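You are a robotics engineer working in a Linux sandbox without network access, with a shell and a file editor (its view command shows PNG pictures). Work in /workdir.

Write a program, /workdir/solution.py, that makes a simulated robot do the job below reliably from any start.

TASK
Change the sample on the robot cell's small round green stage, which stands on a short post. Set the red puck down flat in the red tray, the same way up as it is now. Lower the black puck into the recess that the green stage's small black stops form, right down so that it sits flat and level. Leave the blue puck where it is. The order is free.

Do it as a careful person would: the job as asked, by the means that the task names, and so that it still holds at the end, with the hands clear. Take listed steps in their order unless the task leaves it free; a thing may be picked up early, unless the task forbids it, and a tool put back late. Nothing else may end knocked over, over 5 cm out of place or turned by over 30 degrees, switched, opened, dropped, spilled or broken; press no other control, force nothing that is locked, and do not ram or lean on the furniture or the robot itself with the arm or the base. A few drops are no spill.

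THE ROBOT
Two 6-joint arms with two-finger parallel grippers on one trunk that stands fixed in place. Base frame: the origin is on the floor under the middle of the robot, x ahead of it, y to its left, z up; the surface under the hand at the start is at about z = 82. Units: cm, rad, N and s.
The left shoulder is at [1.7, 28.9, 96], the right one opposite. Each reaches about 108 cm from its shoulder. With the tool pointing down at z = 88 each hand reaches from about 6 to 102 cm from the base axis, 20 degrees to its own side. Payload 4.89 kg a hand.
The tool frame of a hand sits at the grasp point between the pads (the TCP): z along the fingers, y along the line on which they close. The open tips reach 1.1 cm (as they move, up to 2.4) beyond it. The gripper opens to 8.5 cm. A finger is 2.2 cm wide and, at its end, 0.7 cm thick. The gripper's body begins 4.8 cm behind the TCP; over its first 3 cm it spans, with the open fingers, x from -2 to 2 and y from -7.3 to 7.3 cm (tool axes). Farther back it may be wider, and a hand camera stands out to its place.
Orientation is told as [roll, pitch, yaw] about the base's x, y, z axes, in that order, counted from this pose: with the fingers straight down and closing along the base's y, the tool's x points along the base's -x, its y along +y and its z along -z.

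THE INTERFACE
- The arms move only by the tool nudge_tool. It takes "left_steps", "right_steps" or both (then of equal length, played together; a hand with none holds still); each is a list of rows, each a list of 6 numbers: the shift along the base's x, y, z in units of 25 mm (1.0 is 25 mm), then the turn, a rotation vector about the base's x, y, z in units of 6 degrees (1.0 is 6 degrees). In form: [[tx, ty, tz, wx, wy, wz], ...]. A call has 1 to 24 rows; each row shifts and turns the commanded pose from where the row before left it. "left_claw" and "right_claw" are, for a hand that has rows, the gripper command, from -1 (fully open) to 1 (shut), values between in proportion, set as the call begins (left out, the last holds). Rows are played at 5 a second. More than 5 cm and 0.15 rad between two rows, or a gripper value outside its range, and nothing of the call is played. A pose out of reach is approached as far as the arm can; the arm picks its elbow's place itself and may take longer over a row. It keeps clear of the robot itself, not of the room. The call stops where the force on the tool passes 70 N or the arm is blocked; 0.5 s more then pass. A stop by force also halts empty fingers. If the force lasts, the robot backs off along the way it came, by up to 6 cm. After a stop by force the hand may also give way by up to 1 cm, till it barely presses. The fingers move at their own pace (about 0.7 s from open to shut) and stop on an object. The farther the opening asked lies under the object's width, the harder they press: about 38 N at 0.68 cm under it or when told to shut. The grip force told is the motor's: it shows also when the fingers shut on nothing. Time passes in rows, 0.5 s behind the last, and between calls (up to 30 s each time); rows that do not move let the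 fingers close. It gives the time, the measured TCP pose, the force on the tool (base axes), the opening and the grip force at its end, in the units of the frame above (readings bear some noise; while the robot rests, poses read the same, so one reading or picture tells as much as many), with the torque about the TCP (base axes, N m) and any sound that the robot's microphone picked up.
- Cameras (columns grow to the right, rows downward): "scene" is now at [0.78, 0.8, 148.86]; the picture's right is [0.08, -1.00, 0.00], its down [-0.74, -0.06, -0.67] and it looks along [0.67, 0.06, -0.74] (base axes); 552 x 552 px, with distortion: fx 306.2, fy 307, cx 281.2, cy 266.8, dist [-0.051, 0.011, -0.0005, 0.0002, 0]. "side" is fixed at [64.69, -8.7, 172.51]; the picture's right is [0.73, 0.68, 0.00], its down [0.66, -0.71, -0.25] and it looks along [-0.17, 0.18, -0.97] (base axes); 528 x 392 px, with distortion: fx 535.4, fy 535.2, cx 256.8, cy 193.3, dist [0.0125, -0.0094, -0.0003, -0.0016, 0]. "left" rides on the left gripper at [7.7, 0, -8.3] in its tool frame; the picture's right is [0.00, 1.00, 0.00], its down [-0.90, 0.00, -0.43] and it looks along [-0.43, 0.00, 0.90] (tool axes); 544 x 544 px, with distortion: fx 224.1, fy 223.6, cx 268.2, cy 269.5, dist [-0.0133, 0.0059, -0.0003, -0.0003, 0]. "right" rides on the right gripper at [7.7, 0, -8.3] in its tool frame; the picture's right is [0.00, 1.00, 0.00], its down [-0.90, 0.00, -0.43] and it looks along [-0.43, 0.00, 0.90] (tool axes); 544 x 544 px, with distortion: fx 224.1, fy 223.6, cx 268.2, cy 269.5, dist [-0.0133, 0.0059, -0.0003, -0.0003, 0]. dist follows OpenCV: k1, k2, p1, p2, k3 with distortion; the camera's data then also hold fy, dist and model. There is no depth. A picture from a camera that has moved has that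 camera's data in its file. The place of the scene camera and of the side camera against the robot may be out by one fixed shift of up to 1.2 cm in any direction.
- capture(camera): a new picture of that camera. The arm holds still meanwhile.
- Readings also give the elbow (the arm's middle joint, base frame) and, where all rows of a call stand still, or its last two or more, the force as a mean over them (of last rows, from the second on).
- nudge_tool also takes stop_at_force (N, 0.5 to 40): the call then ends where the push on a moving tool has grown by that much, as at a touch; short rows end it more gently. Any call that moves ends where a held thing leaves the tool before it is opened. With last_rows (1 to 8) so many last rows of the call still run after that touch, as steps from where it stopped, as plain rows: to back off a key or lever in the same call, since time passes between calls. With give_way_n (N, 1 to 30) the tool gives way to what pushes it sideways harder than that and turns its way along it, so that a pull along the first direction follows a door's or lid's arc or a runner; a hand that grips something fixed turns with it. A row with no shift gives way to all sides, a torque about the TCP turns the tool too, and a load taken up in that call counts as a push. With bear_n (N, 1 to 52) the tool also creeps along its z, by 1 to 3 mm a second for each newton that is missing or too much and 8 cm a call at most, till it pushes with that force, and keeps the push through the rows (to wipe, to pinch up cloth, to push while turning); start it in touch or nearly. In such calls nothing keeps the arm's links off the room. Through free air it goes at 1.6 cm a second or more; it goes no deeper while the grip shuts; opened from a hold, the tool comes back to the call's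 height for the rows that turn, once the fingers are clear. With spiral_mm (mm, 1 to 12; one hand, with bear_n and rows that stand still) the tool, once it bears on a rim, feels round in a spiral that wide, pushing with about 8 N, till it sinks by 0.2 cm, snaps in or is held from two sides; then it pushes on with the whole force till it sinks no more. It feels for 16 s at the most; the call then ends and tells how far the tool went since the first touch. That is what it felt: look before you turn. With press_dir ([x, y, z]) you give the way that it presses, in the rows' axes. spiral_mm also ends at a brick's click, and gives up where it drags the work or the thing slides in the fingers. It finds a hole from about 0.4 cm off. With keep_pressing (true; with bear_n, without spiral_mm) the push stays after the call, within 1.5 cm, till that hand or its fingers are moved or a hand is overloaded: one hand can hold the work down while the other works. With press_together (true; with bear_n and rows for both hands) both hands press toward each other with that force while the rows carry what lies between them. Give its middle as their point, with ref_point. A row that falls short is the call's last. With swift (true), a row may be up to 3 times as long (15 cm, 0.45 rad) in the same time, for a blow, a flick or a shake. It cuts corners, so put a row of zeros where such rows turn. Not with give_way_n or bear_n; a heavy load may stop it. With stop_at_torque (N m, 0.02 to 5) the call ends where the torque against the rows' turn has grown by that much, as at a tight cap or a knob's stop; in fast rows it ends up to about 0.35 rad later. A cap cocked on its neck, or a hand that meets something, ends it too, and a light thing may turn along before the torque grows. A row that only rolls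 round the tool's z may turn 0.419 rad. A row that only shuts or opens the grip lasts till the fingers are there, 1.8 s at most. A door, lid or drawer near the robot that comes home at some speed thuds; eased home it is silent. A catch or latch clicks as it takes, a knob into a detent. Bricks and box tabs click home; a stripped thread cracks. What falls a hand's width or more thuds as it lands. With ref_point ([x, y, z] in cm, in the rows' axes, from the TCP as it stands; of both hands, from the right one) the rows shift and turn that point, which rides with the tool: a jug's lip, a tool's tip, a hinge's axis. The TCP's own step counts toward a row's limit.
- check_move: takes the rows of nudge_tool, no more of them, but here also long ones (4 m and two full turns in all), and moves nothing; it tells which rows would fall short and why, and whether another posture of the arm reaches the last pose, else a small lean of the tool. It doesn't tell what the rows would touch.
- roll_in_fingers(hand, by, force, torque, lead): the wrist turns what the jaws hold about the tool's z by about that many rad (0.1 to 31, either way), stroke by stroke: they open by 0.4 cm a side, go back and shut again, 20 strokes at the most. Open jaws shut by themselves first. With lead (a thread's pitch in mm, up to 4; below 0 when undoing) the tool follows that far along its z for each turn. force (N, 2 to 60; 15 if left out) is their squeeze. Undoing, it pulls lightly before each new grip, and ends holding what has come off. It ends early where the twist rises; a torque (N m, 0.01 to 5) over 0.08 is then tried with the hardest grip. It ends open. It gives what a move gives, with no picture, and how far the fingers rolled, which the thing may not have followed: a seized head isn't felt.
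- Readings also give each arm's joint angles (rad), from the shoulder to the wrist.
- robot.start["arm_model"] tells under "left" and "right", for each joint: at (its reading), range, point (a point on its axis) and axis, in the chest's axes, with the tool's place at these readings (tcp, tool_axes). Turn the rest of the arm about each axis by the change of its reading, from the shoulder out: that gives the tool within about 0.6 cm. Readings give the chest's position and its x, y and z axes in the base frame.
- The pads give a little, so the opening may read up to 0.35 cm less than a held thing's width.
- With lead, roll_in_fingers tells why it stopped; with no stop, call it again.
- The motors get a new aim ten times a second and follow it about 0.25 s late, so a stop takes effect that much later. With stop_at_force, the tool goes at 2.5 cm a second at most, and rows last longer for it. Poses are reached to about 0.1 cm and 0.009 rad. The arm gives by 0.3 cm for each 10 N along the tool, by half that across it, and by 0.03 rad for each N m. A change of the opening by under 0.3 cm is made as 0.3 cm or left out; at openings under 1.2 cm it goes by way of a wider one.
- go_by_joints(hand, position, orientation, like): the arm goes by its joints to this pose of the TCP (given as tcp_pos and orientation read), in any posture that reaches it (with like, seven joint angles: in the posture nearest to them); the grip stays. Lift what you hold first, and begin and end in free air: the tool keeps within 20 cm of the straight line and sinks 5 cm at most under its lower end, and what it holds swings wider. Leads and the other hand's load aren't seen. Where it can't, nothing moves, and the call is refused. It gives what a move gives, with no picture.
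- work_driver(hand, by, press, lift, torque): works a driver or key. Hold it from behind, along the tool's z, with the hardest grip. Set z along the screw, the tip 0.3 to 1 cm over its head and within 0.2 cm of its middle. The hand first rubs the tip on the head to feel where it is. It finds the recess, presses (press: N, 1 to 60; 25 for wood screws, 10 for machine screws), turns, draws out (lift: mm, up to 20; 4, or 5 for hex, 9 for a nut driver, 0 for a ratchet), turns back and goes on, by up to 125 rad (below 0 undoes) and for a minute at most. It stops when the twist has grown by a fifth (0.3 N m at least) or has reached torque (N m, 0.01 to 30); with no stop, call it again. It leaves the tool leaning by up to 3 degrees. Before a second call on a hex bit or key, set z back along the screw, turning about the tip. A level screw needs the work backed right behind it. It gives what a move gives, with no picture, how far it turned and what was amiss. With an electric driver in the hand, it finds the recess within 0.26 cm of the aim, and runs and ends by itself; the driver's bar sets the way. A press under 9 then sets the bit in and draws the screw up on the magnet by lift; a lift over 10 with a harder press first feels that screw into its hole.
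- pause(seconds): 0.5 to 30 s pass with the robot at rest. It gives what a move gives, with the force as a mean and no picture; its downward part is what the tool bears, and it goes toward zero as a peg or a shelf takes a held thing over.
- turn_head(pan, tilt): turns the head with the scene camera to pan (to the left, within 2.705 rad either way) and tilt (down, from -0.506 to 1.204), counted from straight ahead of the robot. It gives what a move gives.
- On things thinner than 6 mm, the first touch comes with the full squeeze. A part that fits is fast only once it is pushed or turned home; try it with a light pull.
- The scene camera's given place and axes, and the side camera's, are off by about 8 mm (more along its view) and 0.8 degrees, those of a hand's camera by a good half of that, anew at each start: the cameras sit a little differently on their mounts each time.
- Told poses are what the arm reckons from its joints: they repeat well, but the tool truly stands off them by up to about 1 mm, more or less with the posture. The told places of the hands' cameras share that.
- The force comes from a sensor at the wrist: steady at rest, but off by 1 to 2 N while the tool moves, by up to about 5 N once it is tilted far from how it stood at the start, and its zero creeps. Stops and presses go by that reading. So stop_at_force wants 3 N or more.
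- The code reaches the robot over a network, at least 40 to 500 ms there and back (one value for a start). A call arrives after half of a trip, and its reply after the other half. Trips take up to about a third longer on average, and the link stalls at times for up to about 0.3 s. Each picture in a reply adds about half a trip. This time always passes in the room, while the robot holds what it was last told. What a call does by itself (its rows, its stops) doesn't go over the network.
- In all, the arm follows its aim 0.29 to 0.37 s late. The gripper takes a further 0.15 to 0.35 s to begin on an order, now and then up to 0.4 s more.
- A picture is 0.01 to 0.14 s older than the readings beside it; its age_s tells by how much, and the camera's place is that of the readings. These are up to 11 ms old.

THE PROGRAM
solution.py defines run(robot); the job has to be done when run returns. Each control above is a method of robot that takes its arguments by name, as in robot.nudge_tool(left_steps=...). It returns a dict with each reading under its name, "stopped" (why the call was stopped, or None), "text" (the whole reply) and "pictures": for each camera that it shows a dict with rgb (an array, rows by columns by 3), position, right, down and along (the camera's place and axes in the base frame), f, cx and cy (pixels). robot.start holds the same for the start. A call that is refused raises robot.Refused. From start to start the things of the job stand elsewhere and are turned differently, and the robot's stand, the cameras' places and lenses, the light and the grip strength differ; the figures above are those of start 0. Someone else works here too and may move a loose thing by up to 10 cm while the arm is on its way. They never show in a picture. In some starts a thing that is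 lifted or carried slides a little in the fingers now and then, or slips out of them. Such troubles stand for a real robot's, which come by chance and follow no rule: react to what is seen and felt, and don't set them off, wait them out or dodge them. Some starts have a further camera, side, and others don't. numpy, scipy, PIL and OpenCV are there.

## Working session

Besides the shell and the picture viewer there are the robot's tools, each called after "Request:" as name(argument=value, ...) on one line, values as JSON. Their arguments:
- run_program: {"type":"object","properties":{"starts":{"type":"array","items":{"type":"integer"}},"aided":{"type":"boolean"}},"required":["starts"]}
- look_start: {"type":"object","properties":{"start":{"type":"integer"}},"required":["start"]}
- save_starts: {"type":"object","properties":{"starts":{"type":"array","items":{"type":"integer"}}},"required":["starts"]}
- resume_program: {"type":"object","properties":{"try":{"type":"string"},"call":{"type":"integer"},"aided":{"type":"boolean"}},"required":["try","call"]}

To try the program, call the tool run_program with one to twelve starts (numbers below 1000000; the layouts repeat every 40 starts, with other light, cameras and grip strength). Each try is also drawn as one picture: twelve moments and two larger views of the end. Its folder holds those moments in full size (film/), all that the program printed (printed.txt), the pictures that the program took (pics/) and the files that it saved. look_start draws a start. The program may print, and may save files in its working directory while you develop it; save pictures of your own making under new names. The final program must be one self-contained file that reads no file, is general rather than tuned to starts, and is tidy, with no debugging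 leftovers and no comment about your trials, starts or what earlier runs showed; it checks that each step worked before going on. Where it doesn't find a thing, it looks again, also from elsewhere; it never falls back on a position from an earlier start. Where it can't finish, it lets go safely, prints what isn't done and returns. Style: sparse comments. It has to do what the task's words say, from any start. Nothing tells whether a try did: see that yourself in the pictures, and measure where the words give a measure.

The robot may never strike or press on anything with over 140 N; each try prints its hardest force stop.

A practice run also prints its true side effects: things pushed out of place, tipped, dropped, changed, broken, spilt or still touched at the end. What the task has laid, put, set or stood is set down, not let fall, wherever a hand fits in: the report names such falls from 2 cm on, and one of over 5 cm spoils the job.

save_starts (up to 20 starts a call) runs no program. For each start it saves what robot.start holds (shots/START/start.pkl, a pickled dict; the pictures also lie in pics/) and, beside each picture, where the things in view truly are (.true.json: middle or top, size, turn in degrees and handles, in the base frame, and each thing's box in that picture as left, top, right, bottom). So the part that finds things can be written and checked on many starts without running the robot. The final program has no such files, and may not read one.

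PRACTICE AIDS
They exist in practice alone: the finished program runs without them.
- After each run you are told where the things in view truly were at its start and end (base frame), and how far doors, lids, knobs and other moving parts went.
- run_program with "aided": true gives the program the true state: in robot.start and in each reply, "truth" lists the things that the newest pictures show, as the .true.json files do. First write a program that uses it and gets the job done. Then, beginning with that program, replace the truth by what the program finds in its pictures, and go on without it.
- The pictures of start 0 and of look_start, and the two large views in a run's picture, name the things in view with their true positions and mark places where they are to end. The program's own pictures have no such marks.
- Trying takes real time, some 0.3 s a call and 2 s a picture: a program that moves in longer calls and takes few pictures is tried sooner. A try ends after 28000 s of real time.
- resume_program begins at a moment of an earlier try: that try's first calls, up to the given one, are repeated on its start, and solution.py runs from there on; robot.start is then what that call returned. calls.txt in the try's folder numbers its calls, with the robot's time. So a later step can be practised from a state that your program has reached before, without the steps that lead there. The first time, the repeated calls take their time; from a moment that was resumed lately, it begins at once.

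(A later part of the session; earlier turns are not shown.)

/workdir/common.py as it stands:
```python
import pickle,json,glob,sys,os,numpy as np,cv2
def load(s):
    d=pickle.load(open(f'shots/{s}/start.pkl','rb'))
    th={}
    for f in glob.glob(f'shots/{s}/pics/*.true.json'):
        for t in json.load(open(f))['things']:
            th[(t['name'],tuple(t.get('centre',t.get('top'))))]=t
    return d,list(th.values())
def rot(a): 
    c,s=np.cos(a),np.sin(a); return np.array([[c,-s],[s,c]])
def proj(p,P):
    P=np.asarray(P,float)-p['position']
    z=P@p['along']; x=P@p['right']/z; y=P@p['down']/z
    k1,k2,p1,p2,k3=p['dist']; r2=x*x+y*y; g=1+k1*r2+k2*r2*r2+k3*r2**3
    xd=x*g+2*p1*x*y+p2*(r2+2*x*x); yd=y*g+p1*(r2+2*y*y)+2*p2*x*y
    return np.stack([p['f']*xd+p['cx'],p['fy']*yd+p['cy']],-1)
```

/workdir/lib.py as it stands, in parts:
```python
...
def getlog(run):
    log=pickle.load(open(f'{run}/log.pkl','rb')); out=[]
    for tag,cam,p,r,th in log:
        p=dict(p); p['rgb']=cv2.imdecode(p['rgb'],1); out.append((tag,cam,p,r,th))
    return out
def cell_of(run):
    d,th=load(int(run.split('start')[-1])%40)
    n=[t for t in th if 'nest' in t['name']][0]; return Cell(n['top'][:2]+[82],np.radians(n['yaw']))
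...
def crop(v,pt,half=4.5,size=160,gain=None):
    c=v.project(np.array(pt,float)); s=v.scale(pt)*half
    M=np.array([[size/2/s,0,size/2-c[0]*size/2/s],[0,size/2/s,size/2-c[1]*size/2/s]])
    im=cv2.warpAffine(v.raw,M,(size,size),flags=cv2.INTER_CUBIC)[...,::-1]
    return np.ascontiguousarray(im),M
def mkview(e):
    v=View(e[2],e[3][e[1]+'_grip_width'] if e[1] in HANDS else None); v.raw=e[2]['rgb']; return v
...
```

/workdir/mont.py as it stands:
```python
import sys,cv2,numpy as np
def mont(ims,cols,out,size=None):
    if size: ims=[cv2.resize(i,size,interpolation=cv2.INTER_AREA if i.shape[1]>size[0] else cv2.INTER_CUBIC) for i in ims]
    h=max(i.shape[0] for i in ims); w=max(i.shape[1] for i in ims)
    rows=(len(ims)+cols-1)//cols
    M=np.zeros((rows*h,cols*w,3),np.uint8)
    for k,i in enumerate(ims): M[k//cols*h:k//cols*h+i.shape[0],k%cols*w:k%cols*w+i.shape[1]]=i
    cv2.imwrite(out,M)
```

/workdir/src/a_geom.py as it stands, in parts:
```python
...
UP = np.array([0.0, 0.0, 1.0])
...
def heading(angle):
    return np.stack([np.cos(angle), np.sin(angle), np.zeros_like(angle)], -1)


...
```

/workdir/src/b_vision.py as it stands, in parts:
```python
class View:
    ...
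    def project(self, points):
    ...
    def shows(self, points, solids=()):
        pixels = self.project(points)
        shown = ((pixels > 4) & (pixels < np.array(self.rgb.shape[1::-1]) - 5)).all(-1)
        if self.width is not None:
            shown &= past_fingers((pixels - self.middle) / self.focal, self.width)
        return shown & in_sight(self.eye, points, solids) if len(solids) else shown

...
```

```bash
cd /workdir && cat src/c_job.py src/d_spy.py
```

```text
class Hand(Arm):
    """Moves one hand and takes its pictures."""

    def __init__(self, robot, name):
        super().__init__(name, robot.start)
        self.robot, self.name, self.state = robot, name, robot.start
        self.mount = np.zeros(6)
        self.calibrated = False

    def reading(self, key):
        return np.array(self.state[f"{self.name}_{key}"], float)

    @property
    def width(self):
        return float(self.reading("grip_width"))

    @property
    def gripping(self):
        return abs(self.width - 2 * PUCK_R) < 0.45 and self.reading("grasp_force") > 1

    @property
    def frame(self):
        return self.reading("tcp_pos"), Rotation.from_euler("xyz", self.reading("orientation")).as_matrix() @ TOOL_DOWN

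    @property
    def pose(self):
        place, axes = self.frame
        yaw = np.arctan2(-axes[0, 1], axes[1, 1])
        return self.unwind(np.r_[place, yaw, np.arctan2(axes[:, 2] @ heading(yaw), -axes[2, 2])])

    def nudge(self, rows, **options):
        try:
            self.state = self.robot.nudge_tool(**{f"{self.name}_steps": np.asarray(rows).tolist()}, **options)
        except self.robot.Refused as refusal:
            raise Trouble(f"a move was refused: {refusal}")
        return self.state["stopped"]

    def open_to(self, width):
        if abs(self.width - width) > 0.2:
            self.nudge(np.zeros((1, 6)), **{f"{self.name}_claw": 1 - 2 * width / FULL_OPEN})

    def advance(self, goal, step, **options):
        """Go straight toward a pose; tells why the move was stopped, if it was."""
        start = self.pose
        count = int(max(np.linalg.norm((goal - start)[:3]) / step, np.linalg.norm((goal - start)[3:]) / 0.11)) + 1
        poses = np.linspace(start, goal, count + 1)
        axes = tool_axes(poses)
        axes[0] = self.frame[1]
        turns = Rotation.from_matrix(axes[1:] @ axes[:-1].transpose(0, 2, 1)).as_rotvec()
        rows = np.c_[np.diff(poses[:, :3], axis=0) / 2.5, turns / np.radians(6)]
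        for part in np.array_split(rows, (count + 23) // 24):
            if self.nudge(part, **options):
                return self.state["stopped"]
        return None

    def move(self, goal, step=2.2, **options):
        stopped = self.advance(goal, step, **options)
        if stopped or pose_distance(self.pose, goal) > 1.0:
            raise Trouble(f"the {self.name} hand did not arrive: {stopped or 'it fell short'}")

    def ease(self, goal):
        self.move(goal, 0.4, stop_at_force=6)

    def view(self):
        return View(self.robot.capture(camera=self.name)["pictures"][self.name], self.width).mount(self.mount)

    def rise_to(self, height, step=2.2):
        if self.pose[2] < height - 0.2:
            self.move(raised(self.pose, height - self.pose[2]), step)

    def withdraw(self):
        """Rise over the fittings and fold away to the arm's own side."""
        self.rise_to(SAFE_Z)
        self.move(PARK * [1, -self.inward, 1, 1, 1])


class Job:
    def __init__(self, robot):
        self.robot, self.rng = robot, np.random.default_rng(0)
        self.hand, self.spare = (Hand(robot, name) for name in HANDS)
        self.cell, self.things = None, {}
        self.carried = self.held = None
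        self.exit_height = 0.0
        self.set_down, self.fallen = set(), set()

    def solids(self, but=None):
        loose = [solid for name, thing in self.things.items() if name != but for solid in thing.solids()]
        return self.cell.fittings() + self.cell.stage() + loose

    def clearance(self, poses):
        """For free moves, which also stay above whatever may have been put on the table."""
        return self.hand.clearance(poses, self.hand.width, self.solids() + [slab(TABLE_Z + LOOSE_H)], self.held)

    def travel(self, goal):
        path = find_path(self.hand.pose, goal, self.clearance, self.rng)
        if path is None:
            raise Trouble("there is no free way for the hand")
        for pose in path:
            self.hand.move(pose)

    def look(self, target, distance, earlier):
        """A steep view of the target, if possible with the hand turned otherwise than in the earlier poses."""
        count, draw = 800, self.rng.uniform
        poses = np.c_[np.zeros((count, 3)), self.hand.bearing(target) + draw(-2, 2, count), draw(-0.4, 0.6, count)]
        axes = tool_axes(poses)
        rays = np.einsum("nij,nj->ni", axes @ CAMERA_AXES, unit(draw([-0.2, -0.45, 1], [0.2, -0.05, 1], (count, 3))))
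        stretch = 1 + draw(0, 1, count) ** 3
        eyes = target - rays * distance * stretch[:, None]
        poses[:, :3] = eyes - axes @ CAMERA_AT
        free = self.clearance(poses) > 2
        if not free.any():
            raise Trouble("there is no room to look")
        hidden = 1 - in_sight(eyes[:, None], target + ring(UP, 6) * PUCK_R + UP * PUCK_R, self.solids()).mean(1)
        cost = 0.015 * pose_distance(poses, self.hand.pose) + 2.5 * rays[:, 2] + 3 * stretch + 3 * hidden
        cost += sum(np.exp(-((poses[:, 3] - pose[3]) / 0.8) ** 2) for pose in earlier)
        earlier.append(poses[free][cost[free].argmin()])
        self.travel(earlier[-1])
        return self.hand.view()

    def find_cell(self):
        """Find the stage from high up, first where the fixed cameras suggest it."""
        room, area = Cell([0, 0, TABLE_Z], 0.0), (40, 115, -65, 65)
        views = [View(picture) for name, picture in self.robot.start["pictures"].items() if name not in HANDS]
        guesses = sorted((guess for view in views for guess in stage_guesses(view, room, area)), key=lambda g: -g[0])
        lookouts = [(np.clip(np.arctan2(spot[1], spot[0]), -0.2, 0.4), 50) for _, spot in guesses[:1]]
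        self.spare.withdraw()
        self.hand.rise_to(SAFE_Z)
        for bearing, reach in lookouts + [(0.05, 54), (0.35, 52), (-0.2, 56), (0.1, 44)]:
            self.hand.move(np.r_[heading(np.array(bearing))[:2] * reach, SAFE_Z, bearing, 0.35])
            view = self.hand.view()
            seat = find_stage(view, room, area)
            if seat is not None:
                self.cell = Cell(np.r_[seat[:2], TABLE_Z], 0.0)
                self.cell.yaw = slot_direction(views + [view], self.cell)
                return
        raise Trouble("the green stage was not found")

    def calibrate(self):
        """Measure the stage and the mount of the hand's camera together."""
        sightings, earlier = [], []
        for distance in (30, 22, 17, 16, 19, 25, 17, 21):
            view = self.look(self.cell.seat, distance, earlier)
            seat = find_stage(view, self.cell, (-11, 11, -11, 11))
            sightings += [] if seat is None else [(view, seat)]
            if len(sightings) < 4:
                continue
            seat, mount, scatter = calibrate(sightings)
            if scatter < 2:
                views = [view.mount(mount) for view, _ in sightings]
                self.hand.mount, self.hand.calibrated = mount, True
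                self.cell.foot = seat - UP * STAGE_RISE
                self.cell.yaw = slot_direction(views, self.cell)
                for view in reversed(views):
                    self.track(view, only_missing=True)
                return
        raise Trouble("the views of the stage do not agree")

    def screens(self, but):
        return self.solids(but) + (self.held.placed(*self.hand.frame).solids() if self.held else [])

    def search(self, view, name):
        if name == "tray":
            return find_tray(view, self.cell, self.screens(name))
        area = TABLE_AREA if name in self.fallen else WORK_AREA
        found = find_puck(view, name, self.cell, self.screens(name), area, [UP])
        if name in self.fallen and found[1] < SURE + 0.15:
            lying = find_puck(view, name, self.cell, self.screens(name), area, heading(np.radians(np.arange(0, 180, 20))))
            found = max(found, lying, key=lambda fit: fit[1])
        return found

    def track(self, view, only_missing=False):
        """Bring the loose things up to date with a view; tells whether any is not where it was."""
        changed = False
        for name in ("tray", "red", "blue", "black"):
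            known = self.things.get(name)
            if name == self.carried or known and (only_missing or view.shows(known.rim(), self.screens(name)).mean() < 0.7):
                continue
            if known:
                seen, merit = (fit_tray(view, known, self.screens(name)) if name == "tray" else
                               fit_puck(view, name, known, self.screens(name)))
                if merit > FAINT and np.linalg.norm(seen.rim() - known.rim(), axis=1).max() < 0.6:
                    self.things[name] = seen if view.centred(seen.centre) else known
                    continue
                del self.things[name]
            seen, merit = self.search(view, name)
            if merit > SURE:
                self.things[name] = seen
            changed |= bool(known) or merit > SURE
        return changed

    def locate(self, name):
        """Look over the table until the thing shows clearly, or faintly at one place from two sides."""
        spots = np.array([[9, -15, 0], [-5, -13, 0], [0, -2, 4], [16, -19, 0], [13, -4, 0], [5, -21, 0]])
        if name in self.fallen:
            spots = np.r_[spots[[2, 1, 0]], grid([-20, 0, 22], [-22, -2, 18], [0])]
        earlier = []
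        for spot in self.cell.foot + spots @ turn_z(self.cell.yaw).T:
            if name in self.things:
                break
            with suppress(Trouble):
                seen, merit = self.search(self.look(spot, 23, earlier), name)
                if FAINT < merit <= SURE:
                    first, (seen, merit) = seen, self.search(self.look(seen.centre, 17, earlier[-1:]), name)
                    merit += 0.08 * (merit > FAINT and np.linalg.norm(seen.centre - first.centre) < 0.4)
                if merit > SURE:
                    self.things[name] = seen
        return name in self.things

    def need(self, name):
        if not self.locate(name):
            raise Trouble(f"the {'red tray' if name == 'tray' else name + ' puck'} was not found")
        return self.things[name]

    def goals(self, colour):
        if colour == "black":
            return [Puck(self.cell.seat + UP * PUCK_H / 2)]
        tray = self.need("tray")
        return [Puck(tray.foot + heading(tray.yaw) * along + UP * (TRAY_FLOOR + PUCK_H / 2)) for along in (0, -3, 3)]

    def free_spots(self, axes):
        """Pucks at open places on the table, near the stage."""
        points = self.cell.points((-12, 17, -12, 13), SLOT_PITCH, 0.3)
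        points = points[gap(points, self.solids()) > 3.5]
        nearest = points[np.argsort(np.linalg.norm(points - self.cell.foot, axis=1))[:8]]
        return [Puck(np.r_[point[:2], TABLE_Z + Puck(UP, axis).half_height], axis) for point in nearest for axis in axes]

    def best_pose(self, hand, held, pucks, colour):
        """How good, with what opening and in what pose the hand can bring its load to one of these pucks."""
        solids = self.solids(colour) + [slab(TABLE_Z)]
        # The grip itself keeps the tips off the floor and the stops.
        beside = [solid for solid in solids if solid[7] > pucks[0].centre[2] - 0.4]
        best = -9.0, None, None
        for rank, puck in enumerate(pucks):
            poses = hand.unwind(poses_for(held, puck))
            for narrowing, width in enumerate(OPENINGS):
                toll = 0.4 * narrowing + 0.3 * (rank > 0)
                if len(poses) and best[0] < ROOM_ENOUGH - 0.2 - toll:
                    gaps = [hand.clearance(raised(poses, by), width, solids, None, beside) for by in (0, HOVER / 2, HOVER)]
                    merit = np.minimum(np.min(gaps, 0), ROOM_ENOUGH) - toll / 2
                    merit -= 0.04 * (abs(poses[:, 3] - hand.bearing(poses)) + 2 * abs(poses[:, 3] - hand.pose[3]))
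                    best = max(best, (merit.max(), width, poses[merit.argmax()]), key=lambda option: option[0])
        return best

    def plan_grip(self, hand, colour, goals):
        puck, best = self.things[colour], (-9.0, None, None, None)
        for lean in sorted(np.radians(np.arange(-180, 180, 5)), key=abs):
            held, toll = grip(lean), 0.3 * abs(np.sin(lean)) + 2 * max(abs(np.sin(lean)) - 0.42, 0)
            if best[0] < ROOM_ENOUGH - toll and any(len(poses_for(held, goal)) for goal in goals):
                merit, width, pose = self.best_pose(hand, held, [puck], colour)
                if merit - toll > best[0]:
                    merit = min(merit, self.best_pose(hand, held, goals, colour)[0]) - toll
                    best = max(best, (merit, width, pose, held), key=lambda option: option[0])
        return best

    def approach(self, colour):
        """Hover over a puck, ready to take it; gives None where things have changed meanwhile."""
        goals = self.goals(colour)
        puck = self.need(colour)
        self.locate("blue")
        merit, width, pose, held = self.plan_grip(self.hand, colour, goals)
        if merit < -1.2:
            raise Trouble(f"no hand can get at the {colour} puck")
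        self.hand.open_to(width)
        self.travel(raised(pose, HOVER))
        if self.track(self.hand.view()):
            return None
        pose[:3] += self.things[colour].centre - puck.centre
        return pose, held

    def pick(self, colour):
        for _ in range(6):
            if ready := self.approach(colour):
                break
        else:
            raise Trouble(f"the {colour} puck does not stay put")
        pose, held = ready
        self.exit_height = pose[2] + HOVER
        self.hand.ease(pose)
        self.hand.open_to(SHUT)
        del self.things[colour]
        self.set_down.discard(colour)
        if not self.hand.gripping:
            raise Trouble(f"the fingers missed the {colour} puck")
        self.carried, self.held = colour, held
        self.back_out()

    def aim(self, goals):
        """Measure the puck in the fingers, and give the opening and the pose that set it down."""
        merit, width, pose = self.best_pose(self.hand, self.held, goals, self.carried)
        if merit < -0.8:
            raise Trouble(f"there is no room to set the {self.carried} puck down")
        return width, pose

    def inspect_load(self):
        if not self.hand.gripping:
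            raise Trouble(f"the {self.carried} puck has left the fingers")
        view = self.hand.view()
        held, merit = fit_held(view, self.hand.frame, self.held)
        if merit > FAINT:
            self.held = held
        return view

    def place(self):
        colour = self.carried
        for _ in range(5):
            self.travel(raised(self.aim(self.goals(colour))[1], HOVER))
            if not self.track(self.inspect_load()):
                break
        goals = self.goals(colour)
        width, pose = self.aim(goals)
        self.exit_height = pose[2] + HOVER
        for _ in range(3):
            self.hand.ease(raised(pose, 1.3))
            self.inspect_load()
            width, pose = self.aim(goals)
            self.hand.ease(raised(pose, 1.0))
            if self.hand.advance(raised(pose, -0.6), 0.15, stop_at_force=4) is None:
                raise Trouble(f"the {colour} puck met no ground")
            self.inspect_load()
            width, pose = self.aim(goals)
            if self.hand.pose[2] - pose[2] < STOP_H / 2:
                break
        else:
            raise Trouble(f"the {colour} puck does not go down")
        self.things[colour] = self.held.placed(*self.hand.frame)
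        self.things[colour] = Puck(np.r_[self.things[colour].centre[:2], goals[0].centre[2]])
        self.hand.open_to(width)
        self.carried = self.held = None
        self.set_down.add(colour)
        self.back_out()

    def back_out(self):
        self.hand.rise_to(self.exit_height, 1.0)
        self.exit_height = 0.0

    def in_place(self, colour):
        if colour not in self.set_down:
            return False
        view = self.look(self.need(colour).centre, 17, [])
        self.track(view)
        puck, merit = fit_puck(view, colour, self.need(colour), self.solids(colour), tilting=True)
        if colour == "red":
            room = self.need("tray").inside(puck.centre) - PUCK_R + 0.3
        else:
            room = RECESS_PLAY - abs((puck.centre - self.cell.seat) @ turn_z(self.cell.yaw))[:2].max()
        return merit > FAINT and room > 0 and puck.tilt < 0.1

    def recover(self):
        self.hand.state = self.robot.pause(seconds=1.0)
        if self.carried and not self.hand.gripping:
            self.fallen.add(self.carried)
            self.carried = self.held = None
        if not self.carried:
            self.hand.open_to(OPENINGS[0])
        self.back_out()

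    def work(self):
        """Carry on from the state of things; tells whether all is in place."""
        if self.cell is None:
            self.find_cell()
        if not self.hand.calibrated:
            self.calibrate()
        if not self.carried:
            self.open_steps = [colour for colour in ("red", "black") if not self.in_place(colour)]
            if not self.open_steps:
                return True
            self.pick(self.open_steps[0])
        self.place()
        return False


def run(robot):
    job = Job(robot)
    for _ in range(10):
        try:
            if job.work():
                print("done")
                break
        except Trouble as trouble:
            print(trouble)
            with suppress(Trouble):
                job.recover()


import pickle, functools, time
np.set_printoptions(precision=2, suppress=True, linewidth=200)
TRACE = []
class Spy:
    def __init__(self, robot):
        self.r, self.start, self.Refused, self.log, self.last, self.stack = robot, robot.start, robot.Refused, [], robot.start, ['']
    def note(self, *a): TRACE.append(f"{self.last['clock']:6.1f} " + ' ' * len(self.stack) + ' '.join(map(str, a)))
    def __getattr__(self, name):
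        def call(**kw):
            self.last = r = getattr(self.r, name)(**kw); h = 'right' if 'right_steps' in kw else 'left'
            extra = [l for l in r['text'].splitlines() if not l.startswith(('left', 'right', 'clock', 'chest', 'head'))]
            self.note('.', name[:5], h[0], r[h + '_tcp_pos'], r[h + '_orientation'], r[h + '_grip_width'], r[h + '_grasp_force'], r[h + '_force'], extra or '')
            return r
        return call
    def capture(self, camera):
        r = self.r.capture(camera=camera)
        p = dict(r['pictures'][camera]); p['rgb'] = cv2.imencode('.png', p['rgb'])[1]
        self.log.append(('/'.join(self.stack), camera, p, {k: v for k, v in self.last.items() if k != 'pictures'}, r.get('truth')))
        self.note('PIC', len(self.log) - 1, [(t['centre'], t['tilt']) for t in r.get('truth') or [] if 'workp' in t['name']])
        return r
def show(x):
    if isinstance(x, Puck): return f'Puck({x.centre},{x.axis})'
    if isinstance(x, Tray): return f'Tray({x.foot},{np.degrees(x.yaw):.1f})'
    if isinstance(x, tuple): return '(' + ', '.join(map(show, x)) + ')'
    if isinstance(x, (float, np.floating)): return f'{x:.2f}'
    return 'view' if isinstance(x, View) else str(x)
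def traced(f):
    @functools.wraps(f)
    def g(*a, **k):
        tag = f.__name__ + ''.join(':' + x for x in a if isinstance(x, str))
        SPY.stack.append(tag); t = time.process_time()
        try: r = f(*a, **k)
        except Trouble as e:
            SPY.stack.pop(); SPY.note(tag, 'TROUBLE', e); raise
        SPY.stack.pop(); SPY.note(tag, '->', show(r), f'[{time.process_time() - t:.1f}s]'); return r
    return g
for n in ('find_stage', 'calibrate', 'fit_held'): globals()[n] = traced(globals()[n])
_fp, _ft = fit_puck, fit_tray
fit_puck = lambda *a, **k: (_fp if SPY.stack[-1].startswith('search') else traced(_fp))(*a, **k)
fit_tray = lambda *a, **k: (_ft if SPY.stack[-1].startswith('search') else traced(_ft))(*a, **k)
for n in ('find_cell', 'calibrate', 'search', 'track', 'plan_grip', 'approach', 'pick', 'place', 'in_place', 'recover', 'touch_down', 'examine', 'let_go', 'swap_hands'):
    if hasattr(Job, n): setattr(Job, n, traced(getattr(Job, n)))
_run = run
def run(robot):
    global SPY
    SPY = Spy(robot)
    try: _run(SPY)
    finally:
        pickle.dump(SPY.log, open('log.pkl', 'wb')); open('trace.txt', 'w').write('\n'.join(TRACE))
```

```bash
cd /workdir && ls runs/008_start17; head -90 runs/008_start17/trace.txt | cut -c1-220; cat lib.py
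```

```text
calls.txt
film
film.png
log.pkl
pics
printed.txt
solution.py
trace.txt
   1.3   . nudge r [50.46, -43.27, 122.0] [0.0, 0.0, 0.002] 8.53 0.1 [0.1, 0.2, -0.2] 
   4.0   . nudge r [32.04, -37.96, 125.99] [0.0, -0.002, 0.002] 8.53 0.1 [0.5, 0.1, 0.0] 
   5.2   . nudge l [46.81, 7.69, 121.98] [-0.002, -0.002, 0.002] 8.53 0.1 [-0.2, 0.1, -0.5] 
   7.5   . nudge l [49.57, -6.75, 122.01] [0.007, -0.347, -0.14] 8.53 0.1 [-0.4, 0.4, 1.5] 
   7.5   PIC 0 [([69.6, -10.1, 91.2], 0), ([73.5, -18.6, 83.2], 0)]
   7.5   find_stage -> [69.6  -9.3  90.25] [0.1s]
   7.5  find_cell -> None [0.3s]
  12.0   . nudge l [67.1, -2.57, 110.56] [-0.005, 0.108, 1.335] 8.53 0.1 [-0.4, 0.5, -0.7] 
  12.0   PIC 1 [([69.6, -10.1, 91.2], 0), ([73.5, -18.6, 83.2], 0), ([77.9, -27.2, 83.2], 0)]
  12.0   find_stage -> [68.97 -9.89 89.32] [0.0s]
  16.3   . nudge l [73.69, -7.77, 104.13] [0.002, -0.084, -0.098] 8.53 0.0 [-0.3, 0.3, -0.2] 
  16.3   PIC 2 [([69.6, -10.1, 91.2], 0), ([73.5, -18.6, 83.2], 0), ([77.9, -27.2, 83.2], 0)]
  16.3   find_stage -> [69.92 -9.51 89.15] [0.0s]
  19.8   . nudge l [72.44, -15.04, 99.44] [-0.005, -0.107, -1.307] 8.53 0.1 [0.5, 0.5, -0.7] 
  19.8   PIC 3 [([69.6, -10.1, 91.2], 0), ([73.5, -18.6, 83.2], 0), ([77.9, -27.2, 83.2], 0)]
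  19.8   find_stage -> [ 70.27 -10.19  89.16] [0.0s]
  23.3   . nudge l [62.98, -11.73, 96.32] [0.004, 0.154, -2.391] 8.53 0.1 [0.5, -0.1, 1.0] 
  23.3   PIC 4 [([69.6, -10.1, 91.2], 0), ([73.5, -18.6, 83.2], 0), ([77.9, -27.2, 83.2], 0)]
  23.3   find_stage -> [ 70.   -10.59  89.21] [0.0s]
  23.3   calibrate -> ([ 69.59 -10.1   90.  ], [-0.59  0.24 -0.79  0.   -0.   -0.  ], 0.39) [0.0s]
  23.3    search:tray -> (Tray([ 62.5  -24.49  82.  ],86.0), 0.45) [0.1s]
  23.3    search:red -> (Puck([ 62.25 -22.01  83.65],[0. 0. 1.]), 0.17) [0.1s]
  23.3    search:blue -> (Puck([ 78.12 -27.39  83.25],[0. 0. 1.]), 0.54) [0.0s]
  23.3    search:black -> (Puck([ 73.65 -18.72  83.25],[0. 0. 1.]), 0.50) [0.2s]
  23.3   track -> True [0.4s]
  23.3    search:red -> (Puck([ 62.48 -21.46  83.65],[0. 0. 1.]), 0.18) [0.1s]
  23.3   track -> False [0.1s]
  23.3    search:red -> (Puck([ 60.63 -26.62  83.65],[0. 0. 1.]), 0.20) [0.1s]
  23.3   track -> False [0.1s]
  23.3    search:red -> (Puck([ 61.68 -27.3   83.65],[0. 0. 1.]), 0.18) [0.1s]
  23.3   track -> False [0.1s]
  23.3  calibrate -> None [1.3s]
  23.3  in_place:red -> False [0.0s]
  23.3  in_place:black -> False [0.0s]
  29.2    . nudge l [71.48, -26.45, 101.55] [0.002, -0.443, -0.604] 8.53 0.1 [1.0, 1.0, 1.8] 
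  29.2    PIC 5 [([69.6, -10.1, 91.2], 0), ([73.5, -18.6, 83.2], 0), ([77.9, -27.2, 83.2], 0)]
  29.2    search:red -> (Puck([ 64.71 -20.18  83.65],[0. 0. 1.]), 0.23) [0.1s]
  32.4    . nudge l [65.06, -23.88, 101.33] [-0.003, -0.25, -1.518] 8.53 0.0 [0.9, 1.4, 0.1] 
  34.5    . nudge l [61.08, -26.69, 91.86] [0.0, 0.087, -2.082] 8.53 0.1 [-0.3, 0.1, 0.3] 
  34.5    PIC 6 [([69.6, -10.1, 91.2], 0), ([73.5, -18.6, 83.2], 0), ([77.9, -27.2, 83.2], 0)]
  34.5    search:red -> (Puck([ 63.78 -27.43  83.65],[0. 0. 1.]), 0.17) [0.1s]
  36.8    . nudge l [61.49, -26.24, 95.56] [0.0, 0.124, -2.471] 8.53 0.0 [0.2, 0.1, 0.3] 
  36.8    PIC 7 [([69.6, -10.1, 91.2], 0), ([73.5, -18.6, 83.2], 0), ([77.9, -27.2, 83.2], 0)]
  36.8    search:red -> (Puck([ 61.22 -26.35  83.65],[0. 0. 1.]), 0.18) [0.1s]
  41.4    . nudge l [61.96, -20.63, 97.07] [0.002, -0.061, -0.757] 8.53 0.0 [0.2, -0.1, 0.1] 
  45.5    . nudge l [62.39, -15.04, 98.46] [0.002, -0.246, 0.953] 8.53 0.1 [-0.3, 0.5, -0.1] 
  47.0    . nudge l [67.67, -12.66, 100.61] [0.003, -0.338, 0.998] 8.53 0.1 [-0.3, 0.4, 0.7] 
  47.0    PIC 8 [([69.6, -10.1, 91.2], 0), ([73.5, -18.6, 83.2], 0), ([77.9, -27.2, 83.2], 0)]
  47.0    search:red -> (Puck([ 61.61 -21.4   83.65],[0. 0. 1.]), 0.11) [0.1s]
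  52.9    . nudge l [79.55, -23.27, 94.92] [-0.001, -0.534, -1.376] 8.53 0.0 [1.4, 1.1, -0.4] 
  52.9    PIC 9 [([69.6, -10.1, 91.2], 0), ([73.5, -18.6, 83.2], 0), ([77.9, -27.2, 83.2], 0)]
  52.9    search:red -> (Puck([ 64.49 -28.76  83.65],[0. 0. 1.]), 0.18) [0.1s]
  57.3    . nudge l [82.22, -11.24, 98.32] [-0.003, -0.368, 0.195] 8.53 0.1 [0.1, 0.6, 0.8] 
  57.3    PIC 10 [([69.6, -10.1, 91.2], 0), ([73.5, -18.6, 83.2], 0), ([77.9, -27.2, 83.2], 0)]
  57.3    search:red -> (Puck([70.19 -6.13 83.95],[0. 0. 1.]), 0.00) [0.1s]
  61.9    . nudge l [68.78, -29.17, 96.11] [0.0, -0.414, -1.508] 8.53 0.0 [1.7, 0.2, 0.3] 
  61.9    PIC 11 [([69.6, -10.1, 91.2], 0), ([73.5, -18.6, 83.2], 0), ([77.9, -27.2, 83.2], 0)]
  61.9    search:red -> (Puck([ 61.23 -25.35  83.65],[0. 0. 1.]), 0.15) [0.1s]
  61.9   approach:red TROUBLE the red puck was not found
  61.9  pick:red TROUBLE the red puck was not found
  64.0   . pause l [68.8, -29.14, 96.1] [0.0, -0.414, -1.51] 8.53 0.1 [1.0, 0.3, 0.3] 
  65.5   . nudge l [68.8, -29.13, 96.1] [0.0, -0.414, -1.51] 5.52 0.0 [1.1, 0.5, 0.3] 
  65.5  recover -> None [0.0s]
  65.5  in_place:red -> False [0.0s]
  65.5  in_place:black -> False [0.0s]
  69.0    . nudge l [76.67, -20.98, 101.2] [0.004, -0.464, -0.288] 5.52 0.0 [0.5, 0.3, 1.8] 
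  69.0    PIC 12 [([69.6, -10.1, 91.2], 0), ([73.5, -18.6, 83.2], 0), ([77.9, -27.2, 83.2], 0)]
  69.0    search:red -> (Puck([ 64.24 -30.09  83.65],[0. 0. 1.]), 0.12) [0.1s]
  73.2    . nudge l [63.8, -18.14, 95.96] [-0.005, 0.063, 1.138] 5.52 0.1 [1.0, -0.1, 0.0] 
  73.2    PIC 13 [([69.6, -10.1, 91.2], 0), ([73.5, -18.6, 83.2], 0), ([77.9, -27.2, 83.2], 0)]
  73.2    search:red -> (Puck([ 60.53 -26.61  83.65],[0. 0. 1.]), 0.17) [0.1s]
  79.5    . nudge l [59.76, -16.29, 100.28] [-0.002, 0.23, -1.457] 5.52 0.0 [0.4, -0.8, 0.1] 
  82.0    . nudge l [67.16, -16.6, 98.45] [0.003, 0.368, -2.236] 5.52 0.0 [-1.1, 1.3, 1.4] 
  82.0    PIC 14 [([69.6, -10.1, 91.2], 0), ([73.5, -18.6, 83.2], 0), ([77.9, -27.2, 83.2], 0)]
  82.0    search:red -> (Puck([ 61.12 -19.22  83.65],[0. 0. 1.]), 0.21) [0.1s]
  84.4    . nudge l [63.62, -17.18, 94.87] [0.0, -0.04, -2.049] 5.52 0.0 [0.2, 0.1, 0.2] 
  87.9    . nudge l [67.08, -23.07, 92.52] [-0.002, -0.024, -0.681] 5.52 0.0 [0.0, 0.6, 0.3] 
  87.9    PIC 15 [([69.6, -10.1, 91.2], 0), ([73.5, -18.6, 83.2], 0), ([77.9, -27.2, 83.2], 0)]
  87.9    search:red -> (Puck([ 63.54 -25.12  83.65],[0. 0. 1.]), 0.20) [0.1s]
  90.8    . nudge l [78.57, -24.8, 92.99] [0.003, -0.533, -1.252] 5.52 0.1 [1.2, 0.6, -0.1] 
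  90.8    PIC 16 [([69.6, -10.1, 91.2], 0), ([73.5, -18.6, 83.2], 0), ([77.9, -27.2, 83.2], 0)]
  90.8    search:red -> (Puck([ 66.32 -25.97  85.75],[0. 0. 1.]), 0.13) [0.1s]
  96.7    . nudge l [68.24, -14.11, 100.9] [0.0, 0.073, 0.876] 5.52 0.1 [0.0, -0.4, -0.4] 
  99.2    . nudge l [68.5, -4.35, 102.37] [-0.004, 0.307, 1.634] 5.52 0.1 [1.2, 0.0, -0.6] 
 101.5    . nudge l [80.33, -9.76, 94.58] [0.002, 0.316, 1.386] 5.52 0.1 [1.2, 0.4, -0.1] 
 101.5    PIC 17 [([69.6, -10.1, 91.2], 0), ([73.5, -18.6, 83.2], 0), ([77.9, -27.2, 83.2], 0)]
 101.5    search:red -> (Puck([ 63.18 -20.55  83.65],[0. 0. 1.]), 0.17) [0.1s]
 103.9    . nudge l [75.6, -4.4, 93.53] [-0.002, 0.155, 1.074] 5.52 0.0 [1.1, 0.1, -1.1] 
 108.4    . nudge l [68.6, -28.54, 98.77] [0.007, -0.447, -0.714] 5.52 0.0 [0.4, 1.4, 0.8] 
 109.7    . nudge l [71.49, -31.42, 97.73] [-0.005, -0.464, -0.637] 5.52 0.0 [0.9, 1.3, 1.1] 
from common import load
import pickle,time,sys,glob,json,os
from mont import mont
for f in ('a_geom','b_vision'): exec(compile(open(f'src/{f}.py').read(),f'src/{f}.py','exec'))
np.set_printoptions(precision=2,suppress=True,linewidth=200)
def getlog(run):
    log=pickle.load(open(f'{run}/log.pkl','rb')); out=[]
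    for tag,cam,p,r,th in log:
        p=dict(p); p['rgb']=cv2.imdecode(p['rgb'],1); out.append((tag,cam,p,r,th))
    return out
def cell_of(run):
    d,th=load(int(run.split('start')[-1])%40)
    n=[t for t in th if 'nest' in t['name']][0]; return Cell(n['top'][:2]+[82],np.radians(n['yaw']))
def frame_of(r,h='left'):
    return np.array(r[h+'_tcp_pos']),Rotation.from_euler('xyz',r[h+'_orientation']).as_matrix()@TOOL_DOWN
def crop(v,pt,half=4.5,size=160,gain=None):
    c=v.project(np.array(pt,float)); s=v.scale(pt)*half
    M=np.array([[size/2/s,0,size/2-c[0]*size/2/s],[0,size/2/s,size/2-c[1]*size/2/s]])
    im=cv2.warpAffine(v.raw,M,(size,size),flags=cv2.INTER_CUBIC)[...,::-1]
    return np.ascontiguousarray(im),M
def mkview(e):
    v=View(e[2],e[3][e[1]+'_grip_width'] if e[1] in HANDS else None); v.raw=e[2]['rgb']; return v
def black_of(e,cell):
    bl=cell.foot+turn_z(cell.yaw)@[9.7,-16.4,1.25]
    c=[t for t in e[4] or [] if 'workp' in t['name'] and abs(t['centre'][2]-83.2)<0.15 and np.linalg.norm(t['centre']-bl)>1]
    return np.r_[c[0]['centre'][:2],83.25] if c else None
```

```bash
cd /workdir && for s in 17 6; do echo == $s; grep -n "PIC" runs/008_start$s/trace.txt | awk '{k=$5$6$7$8; if(k!=p) print; p=k}' | cut -c1-160 | head -12; grep -n "approach\|pick\|place" runs/008_start$s/trace.txt | grep -v in_place | grep -v "not found" | head; done
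```

```text
== 17
5:   7.5   PIC 0 [([69.6, -10.1, 91.2], 0), ([73.5, -18.6, 83.2], 0)]
341: 429.2    PIC 74 [([62.7, -8.6, 84.0], 90), ([73.5, -18.6, 83.2], 0), ([77.9, -27.2, 83.2], 0)]
== 6
5:   8.0   PIC 0 [([73.7, -8.5, 91.2], 0), ([76.2, -16.3, 83.2], 0)]
105: 115.1    PIC 20 [([73.4, -8.7, 91.2], 0), ([76.2, -16.3, 83.2], 0), ([82.0, -25.6, 83.2], 0)]
```

```bash
cd /workdir && sed -n 330,343p runs/008_start17/trace.txt | cut -c1-260; echo; sed -n 97,106p runs/008_start6/trace.txt | cut -c1-260
```

```text
 408.3    . nudge l [81.25, -24.92, 97.23] [-0.006, -0.585, -0.377] 5.52 0.1 [0.1, 1.9, 1.2] 
 408.3    PIC 72 [([69.6, -10.1, 91.2], 0), ([73.5, -18.6, 83.2], 0), ([77.9, -27.2, 83.2], 0)]
 408.3    search:red -> (None, 0.00) [0.0s]
 413.1    . nudge l [69.64, -3.47, 107.51] [-0.003, -0.016, 0.686] 5.52 0.1 [0.0, -0.4, 0.1] 
 415.6    . nudge l [73.79, -9.24, 99.9] [0.007, 0.419, 1.355] 5.52 0.1 [1.3, 1.0, -0.1] 
 417.8    . nudge l [78.77, -15.63, 90.83] [-0.002, 0.354, 1.574] 5.52 0.1 [1.3, 0.1, -0.2] 
 419.9    . nudge l [83.57, -5.22, 93.83] [-0.004, 0.363, 1.309] 5.52 0.1 [0.4, -0.2, -0.5] 
 419.9    PIC 73 [([69.6, -10.1, 91.2], 0), ([73.5, -18.6, 83.2], 0), ([77.9, -27.2, 83.2], 0)]
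 419.9    search:red -> (Puck([ 66.62 -18.7   85.75],[0. 0. 1.]), 0.20) [0.1s]
 425.5    . nudge l [58.02, -8.66, 94.56] [0.007, -0.449, -0.07] 5.52 0.0 [0.2, 1.0, 1.4] 
 429.2    . nudge l [70.33, -28.47, 96.72] [-0.004, -0.497, -1.572] 5.52 0.0 [0.8, 0.6, -0.5] 
 429.2    PIC 74 [([62.7, -8.6, 84.0], 90), ([73.5, -18.6, 83.2], 0), ([77.9, -27.2, 83.2], 0)]
 429.2    search:red -> (Puck([ 62.77 -21.87  83.65],[0. 0. 1.]), 0.14) [0.1s]
 429.2   approach:red TROUBLE the red puck was not found

 106.6  recover -> None [0.0s]
 106.6  in_place:red -> False [0.0s]
 106.6  in_place:black -> False [0.0s]
 108.3    . nudge l [76.75, -22.2, 101.39] [0.0, -0.531, -1.276] 5.52 0.1 [0.2, -1.7, -0.9] 
 108.3    PIC 19 [([73.7, -8.5, 91.2], 0), ([76.2, -16.3, 83.2], 0), ([82.0, -25.6, 83.2], 0)]
 108.3    search:red -> (Puck([ 66.38 -18.31  83.65],[0. 0. 1.]), 0.17) [0.1s]
 112.0    . nudge l [75.16, -10.51, 94.75] [0.0, -0.346, -0.114] 5.52 0.1 [0.8, 0.8, 1.9] 
 115.1    . nudge l [71.14, -16.95, 95.36] [0.004, 0.187, 0.941] 5.52 0.1 [0.3, -0.8, 0.1] 
 115.1    PIC 20 [([73.4, -8.7, 91.2], 0), ([76.2, -16.3, 83.2], 0), ([82.0, -25.6, 83.2], 0)]
 115.1    search:red -> (Puck([ 65.3  -25.19  83.65],[0. 0. 1.]), 0.21) [0.1s]
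```

```bash
cd /workdir && cat > t1.py <<'E'
from lib import *
ims=[]
L=getlog('runs/008_start17')
for k in (2,3,4):
    v=mkview(L[k]); ims.append(crop(v,np.array([69.6,-10.1,90.5]),6,300)[0])
for k in range(74,len(L)):
    v=mkview(L[k]); p=np.array([62.7,-8.6,84.0])
    if v.shows(p): ims.append(crop(v,p,5,300)[0])
print(len(L),len(ims))
L=getlog('runs/007_start1'); c=cell_of('runs/007_start1')
for e in L:
    print(e[0],end=' ')
for k in (-4,-3,-2,-1):
    v=mkview(L[k]); ims.append(crop(v,c.seat,6,300)[0])
cv2.imwrite('v/a.png',mont(ims,4))
E
python t1.py; cat mont.py
```

```text
75 3
lookout survey survey stage stage stage red_hover red_grip red_lift red_over red_near red_down red_left close close black_hover black_grip black_lift black_over black_near black_down black_left end import sys,cv2,numpy as np
def mont(ims,cols,out,size=None):
    if size: ims=[cv2.resize(i,size,interpolation=cv2.INTER_AREA if i.shape[1]>size[0] else cv2.INTER_CUBIC) for i in ims]
    h=max(i.shape[0] for i in ims); w=max(i.shape[1] for i in ims)
    rows=(len(ims)+cols-1)//cols
    M=np.zeros((rows*h,cols*w,3),np.uint8)
    for k,i in enumerate(ims): M[k//cols*h:k//cols*h+i.shape[0],k%cols*w:k%cols*w+i.shape[1]]=i
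    cv2.imwrite(out,M)Traceback (most recent call last):
  File "/workdir/t1.py", line 15, in <module>
    cv2.imwrite('v/a.png',mont(ims,4))
                          ~~~~^^^^^^^
TypeError: mont() missing 1 required positional argument: 'out'
```

```bash
cd /workdir && cat > t1.py <<'E'
from lib import *
ims=[]
L=getlog('runs/008_start17')
for k in (2,3,4):
    v=mkview(L[k]); ims.append(crop(v,np.array([69.6,-10.1,90.5]),6,300)[0])
L=getlog('runs/007_start1'); c=cell_of('runs/007_start1')
for k in (8,13,14,15,18,-4,-3,-2,-1):
    v=mkview(L[k]); im,M=crop(v,c.seat,6,300)
    for a in range(4):
        p=v.project(c.seat+heading(np.array(c.yaw+a*np.pi/2))*2.3+UP*.6); q=M@np.r_[p,1]
        cv2.circle(im,tuple(q.astype(int)),2,(0,255,255),-1)
    ims.append(im)
mont(ims,4,'v/a.png')
E
python t1.py
```

```text
(no output)
```

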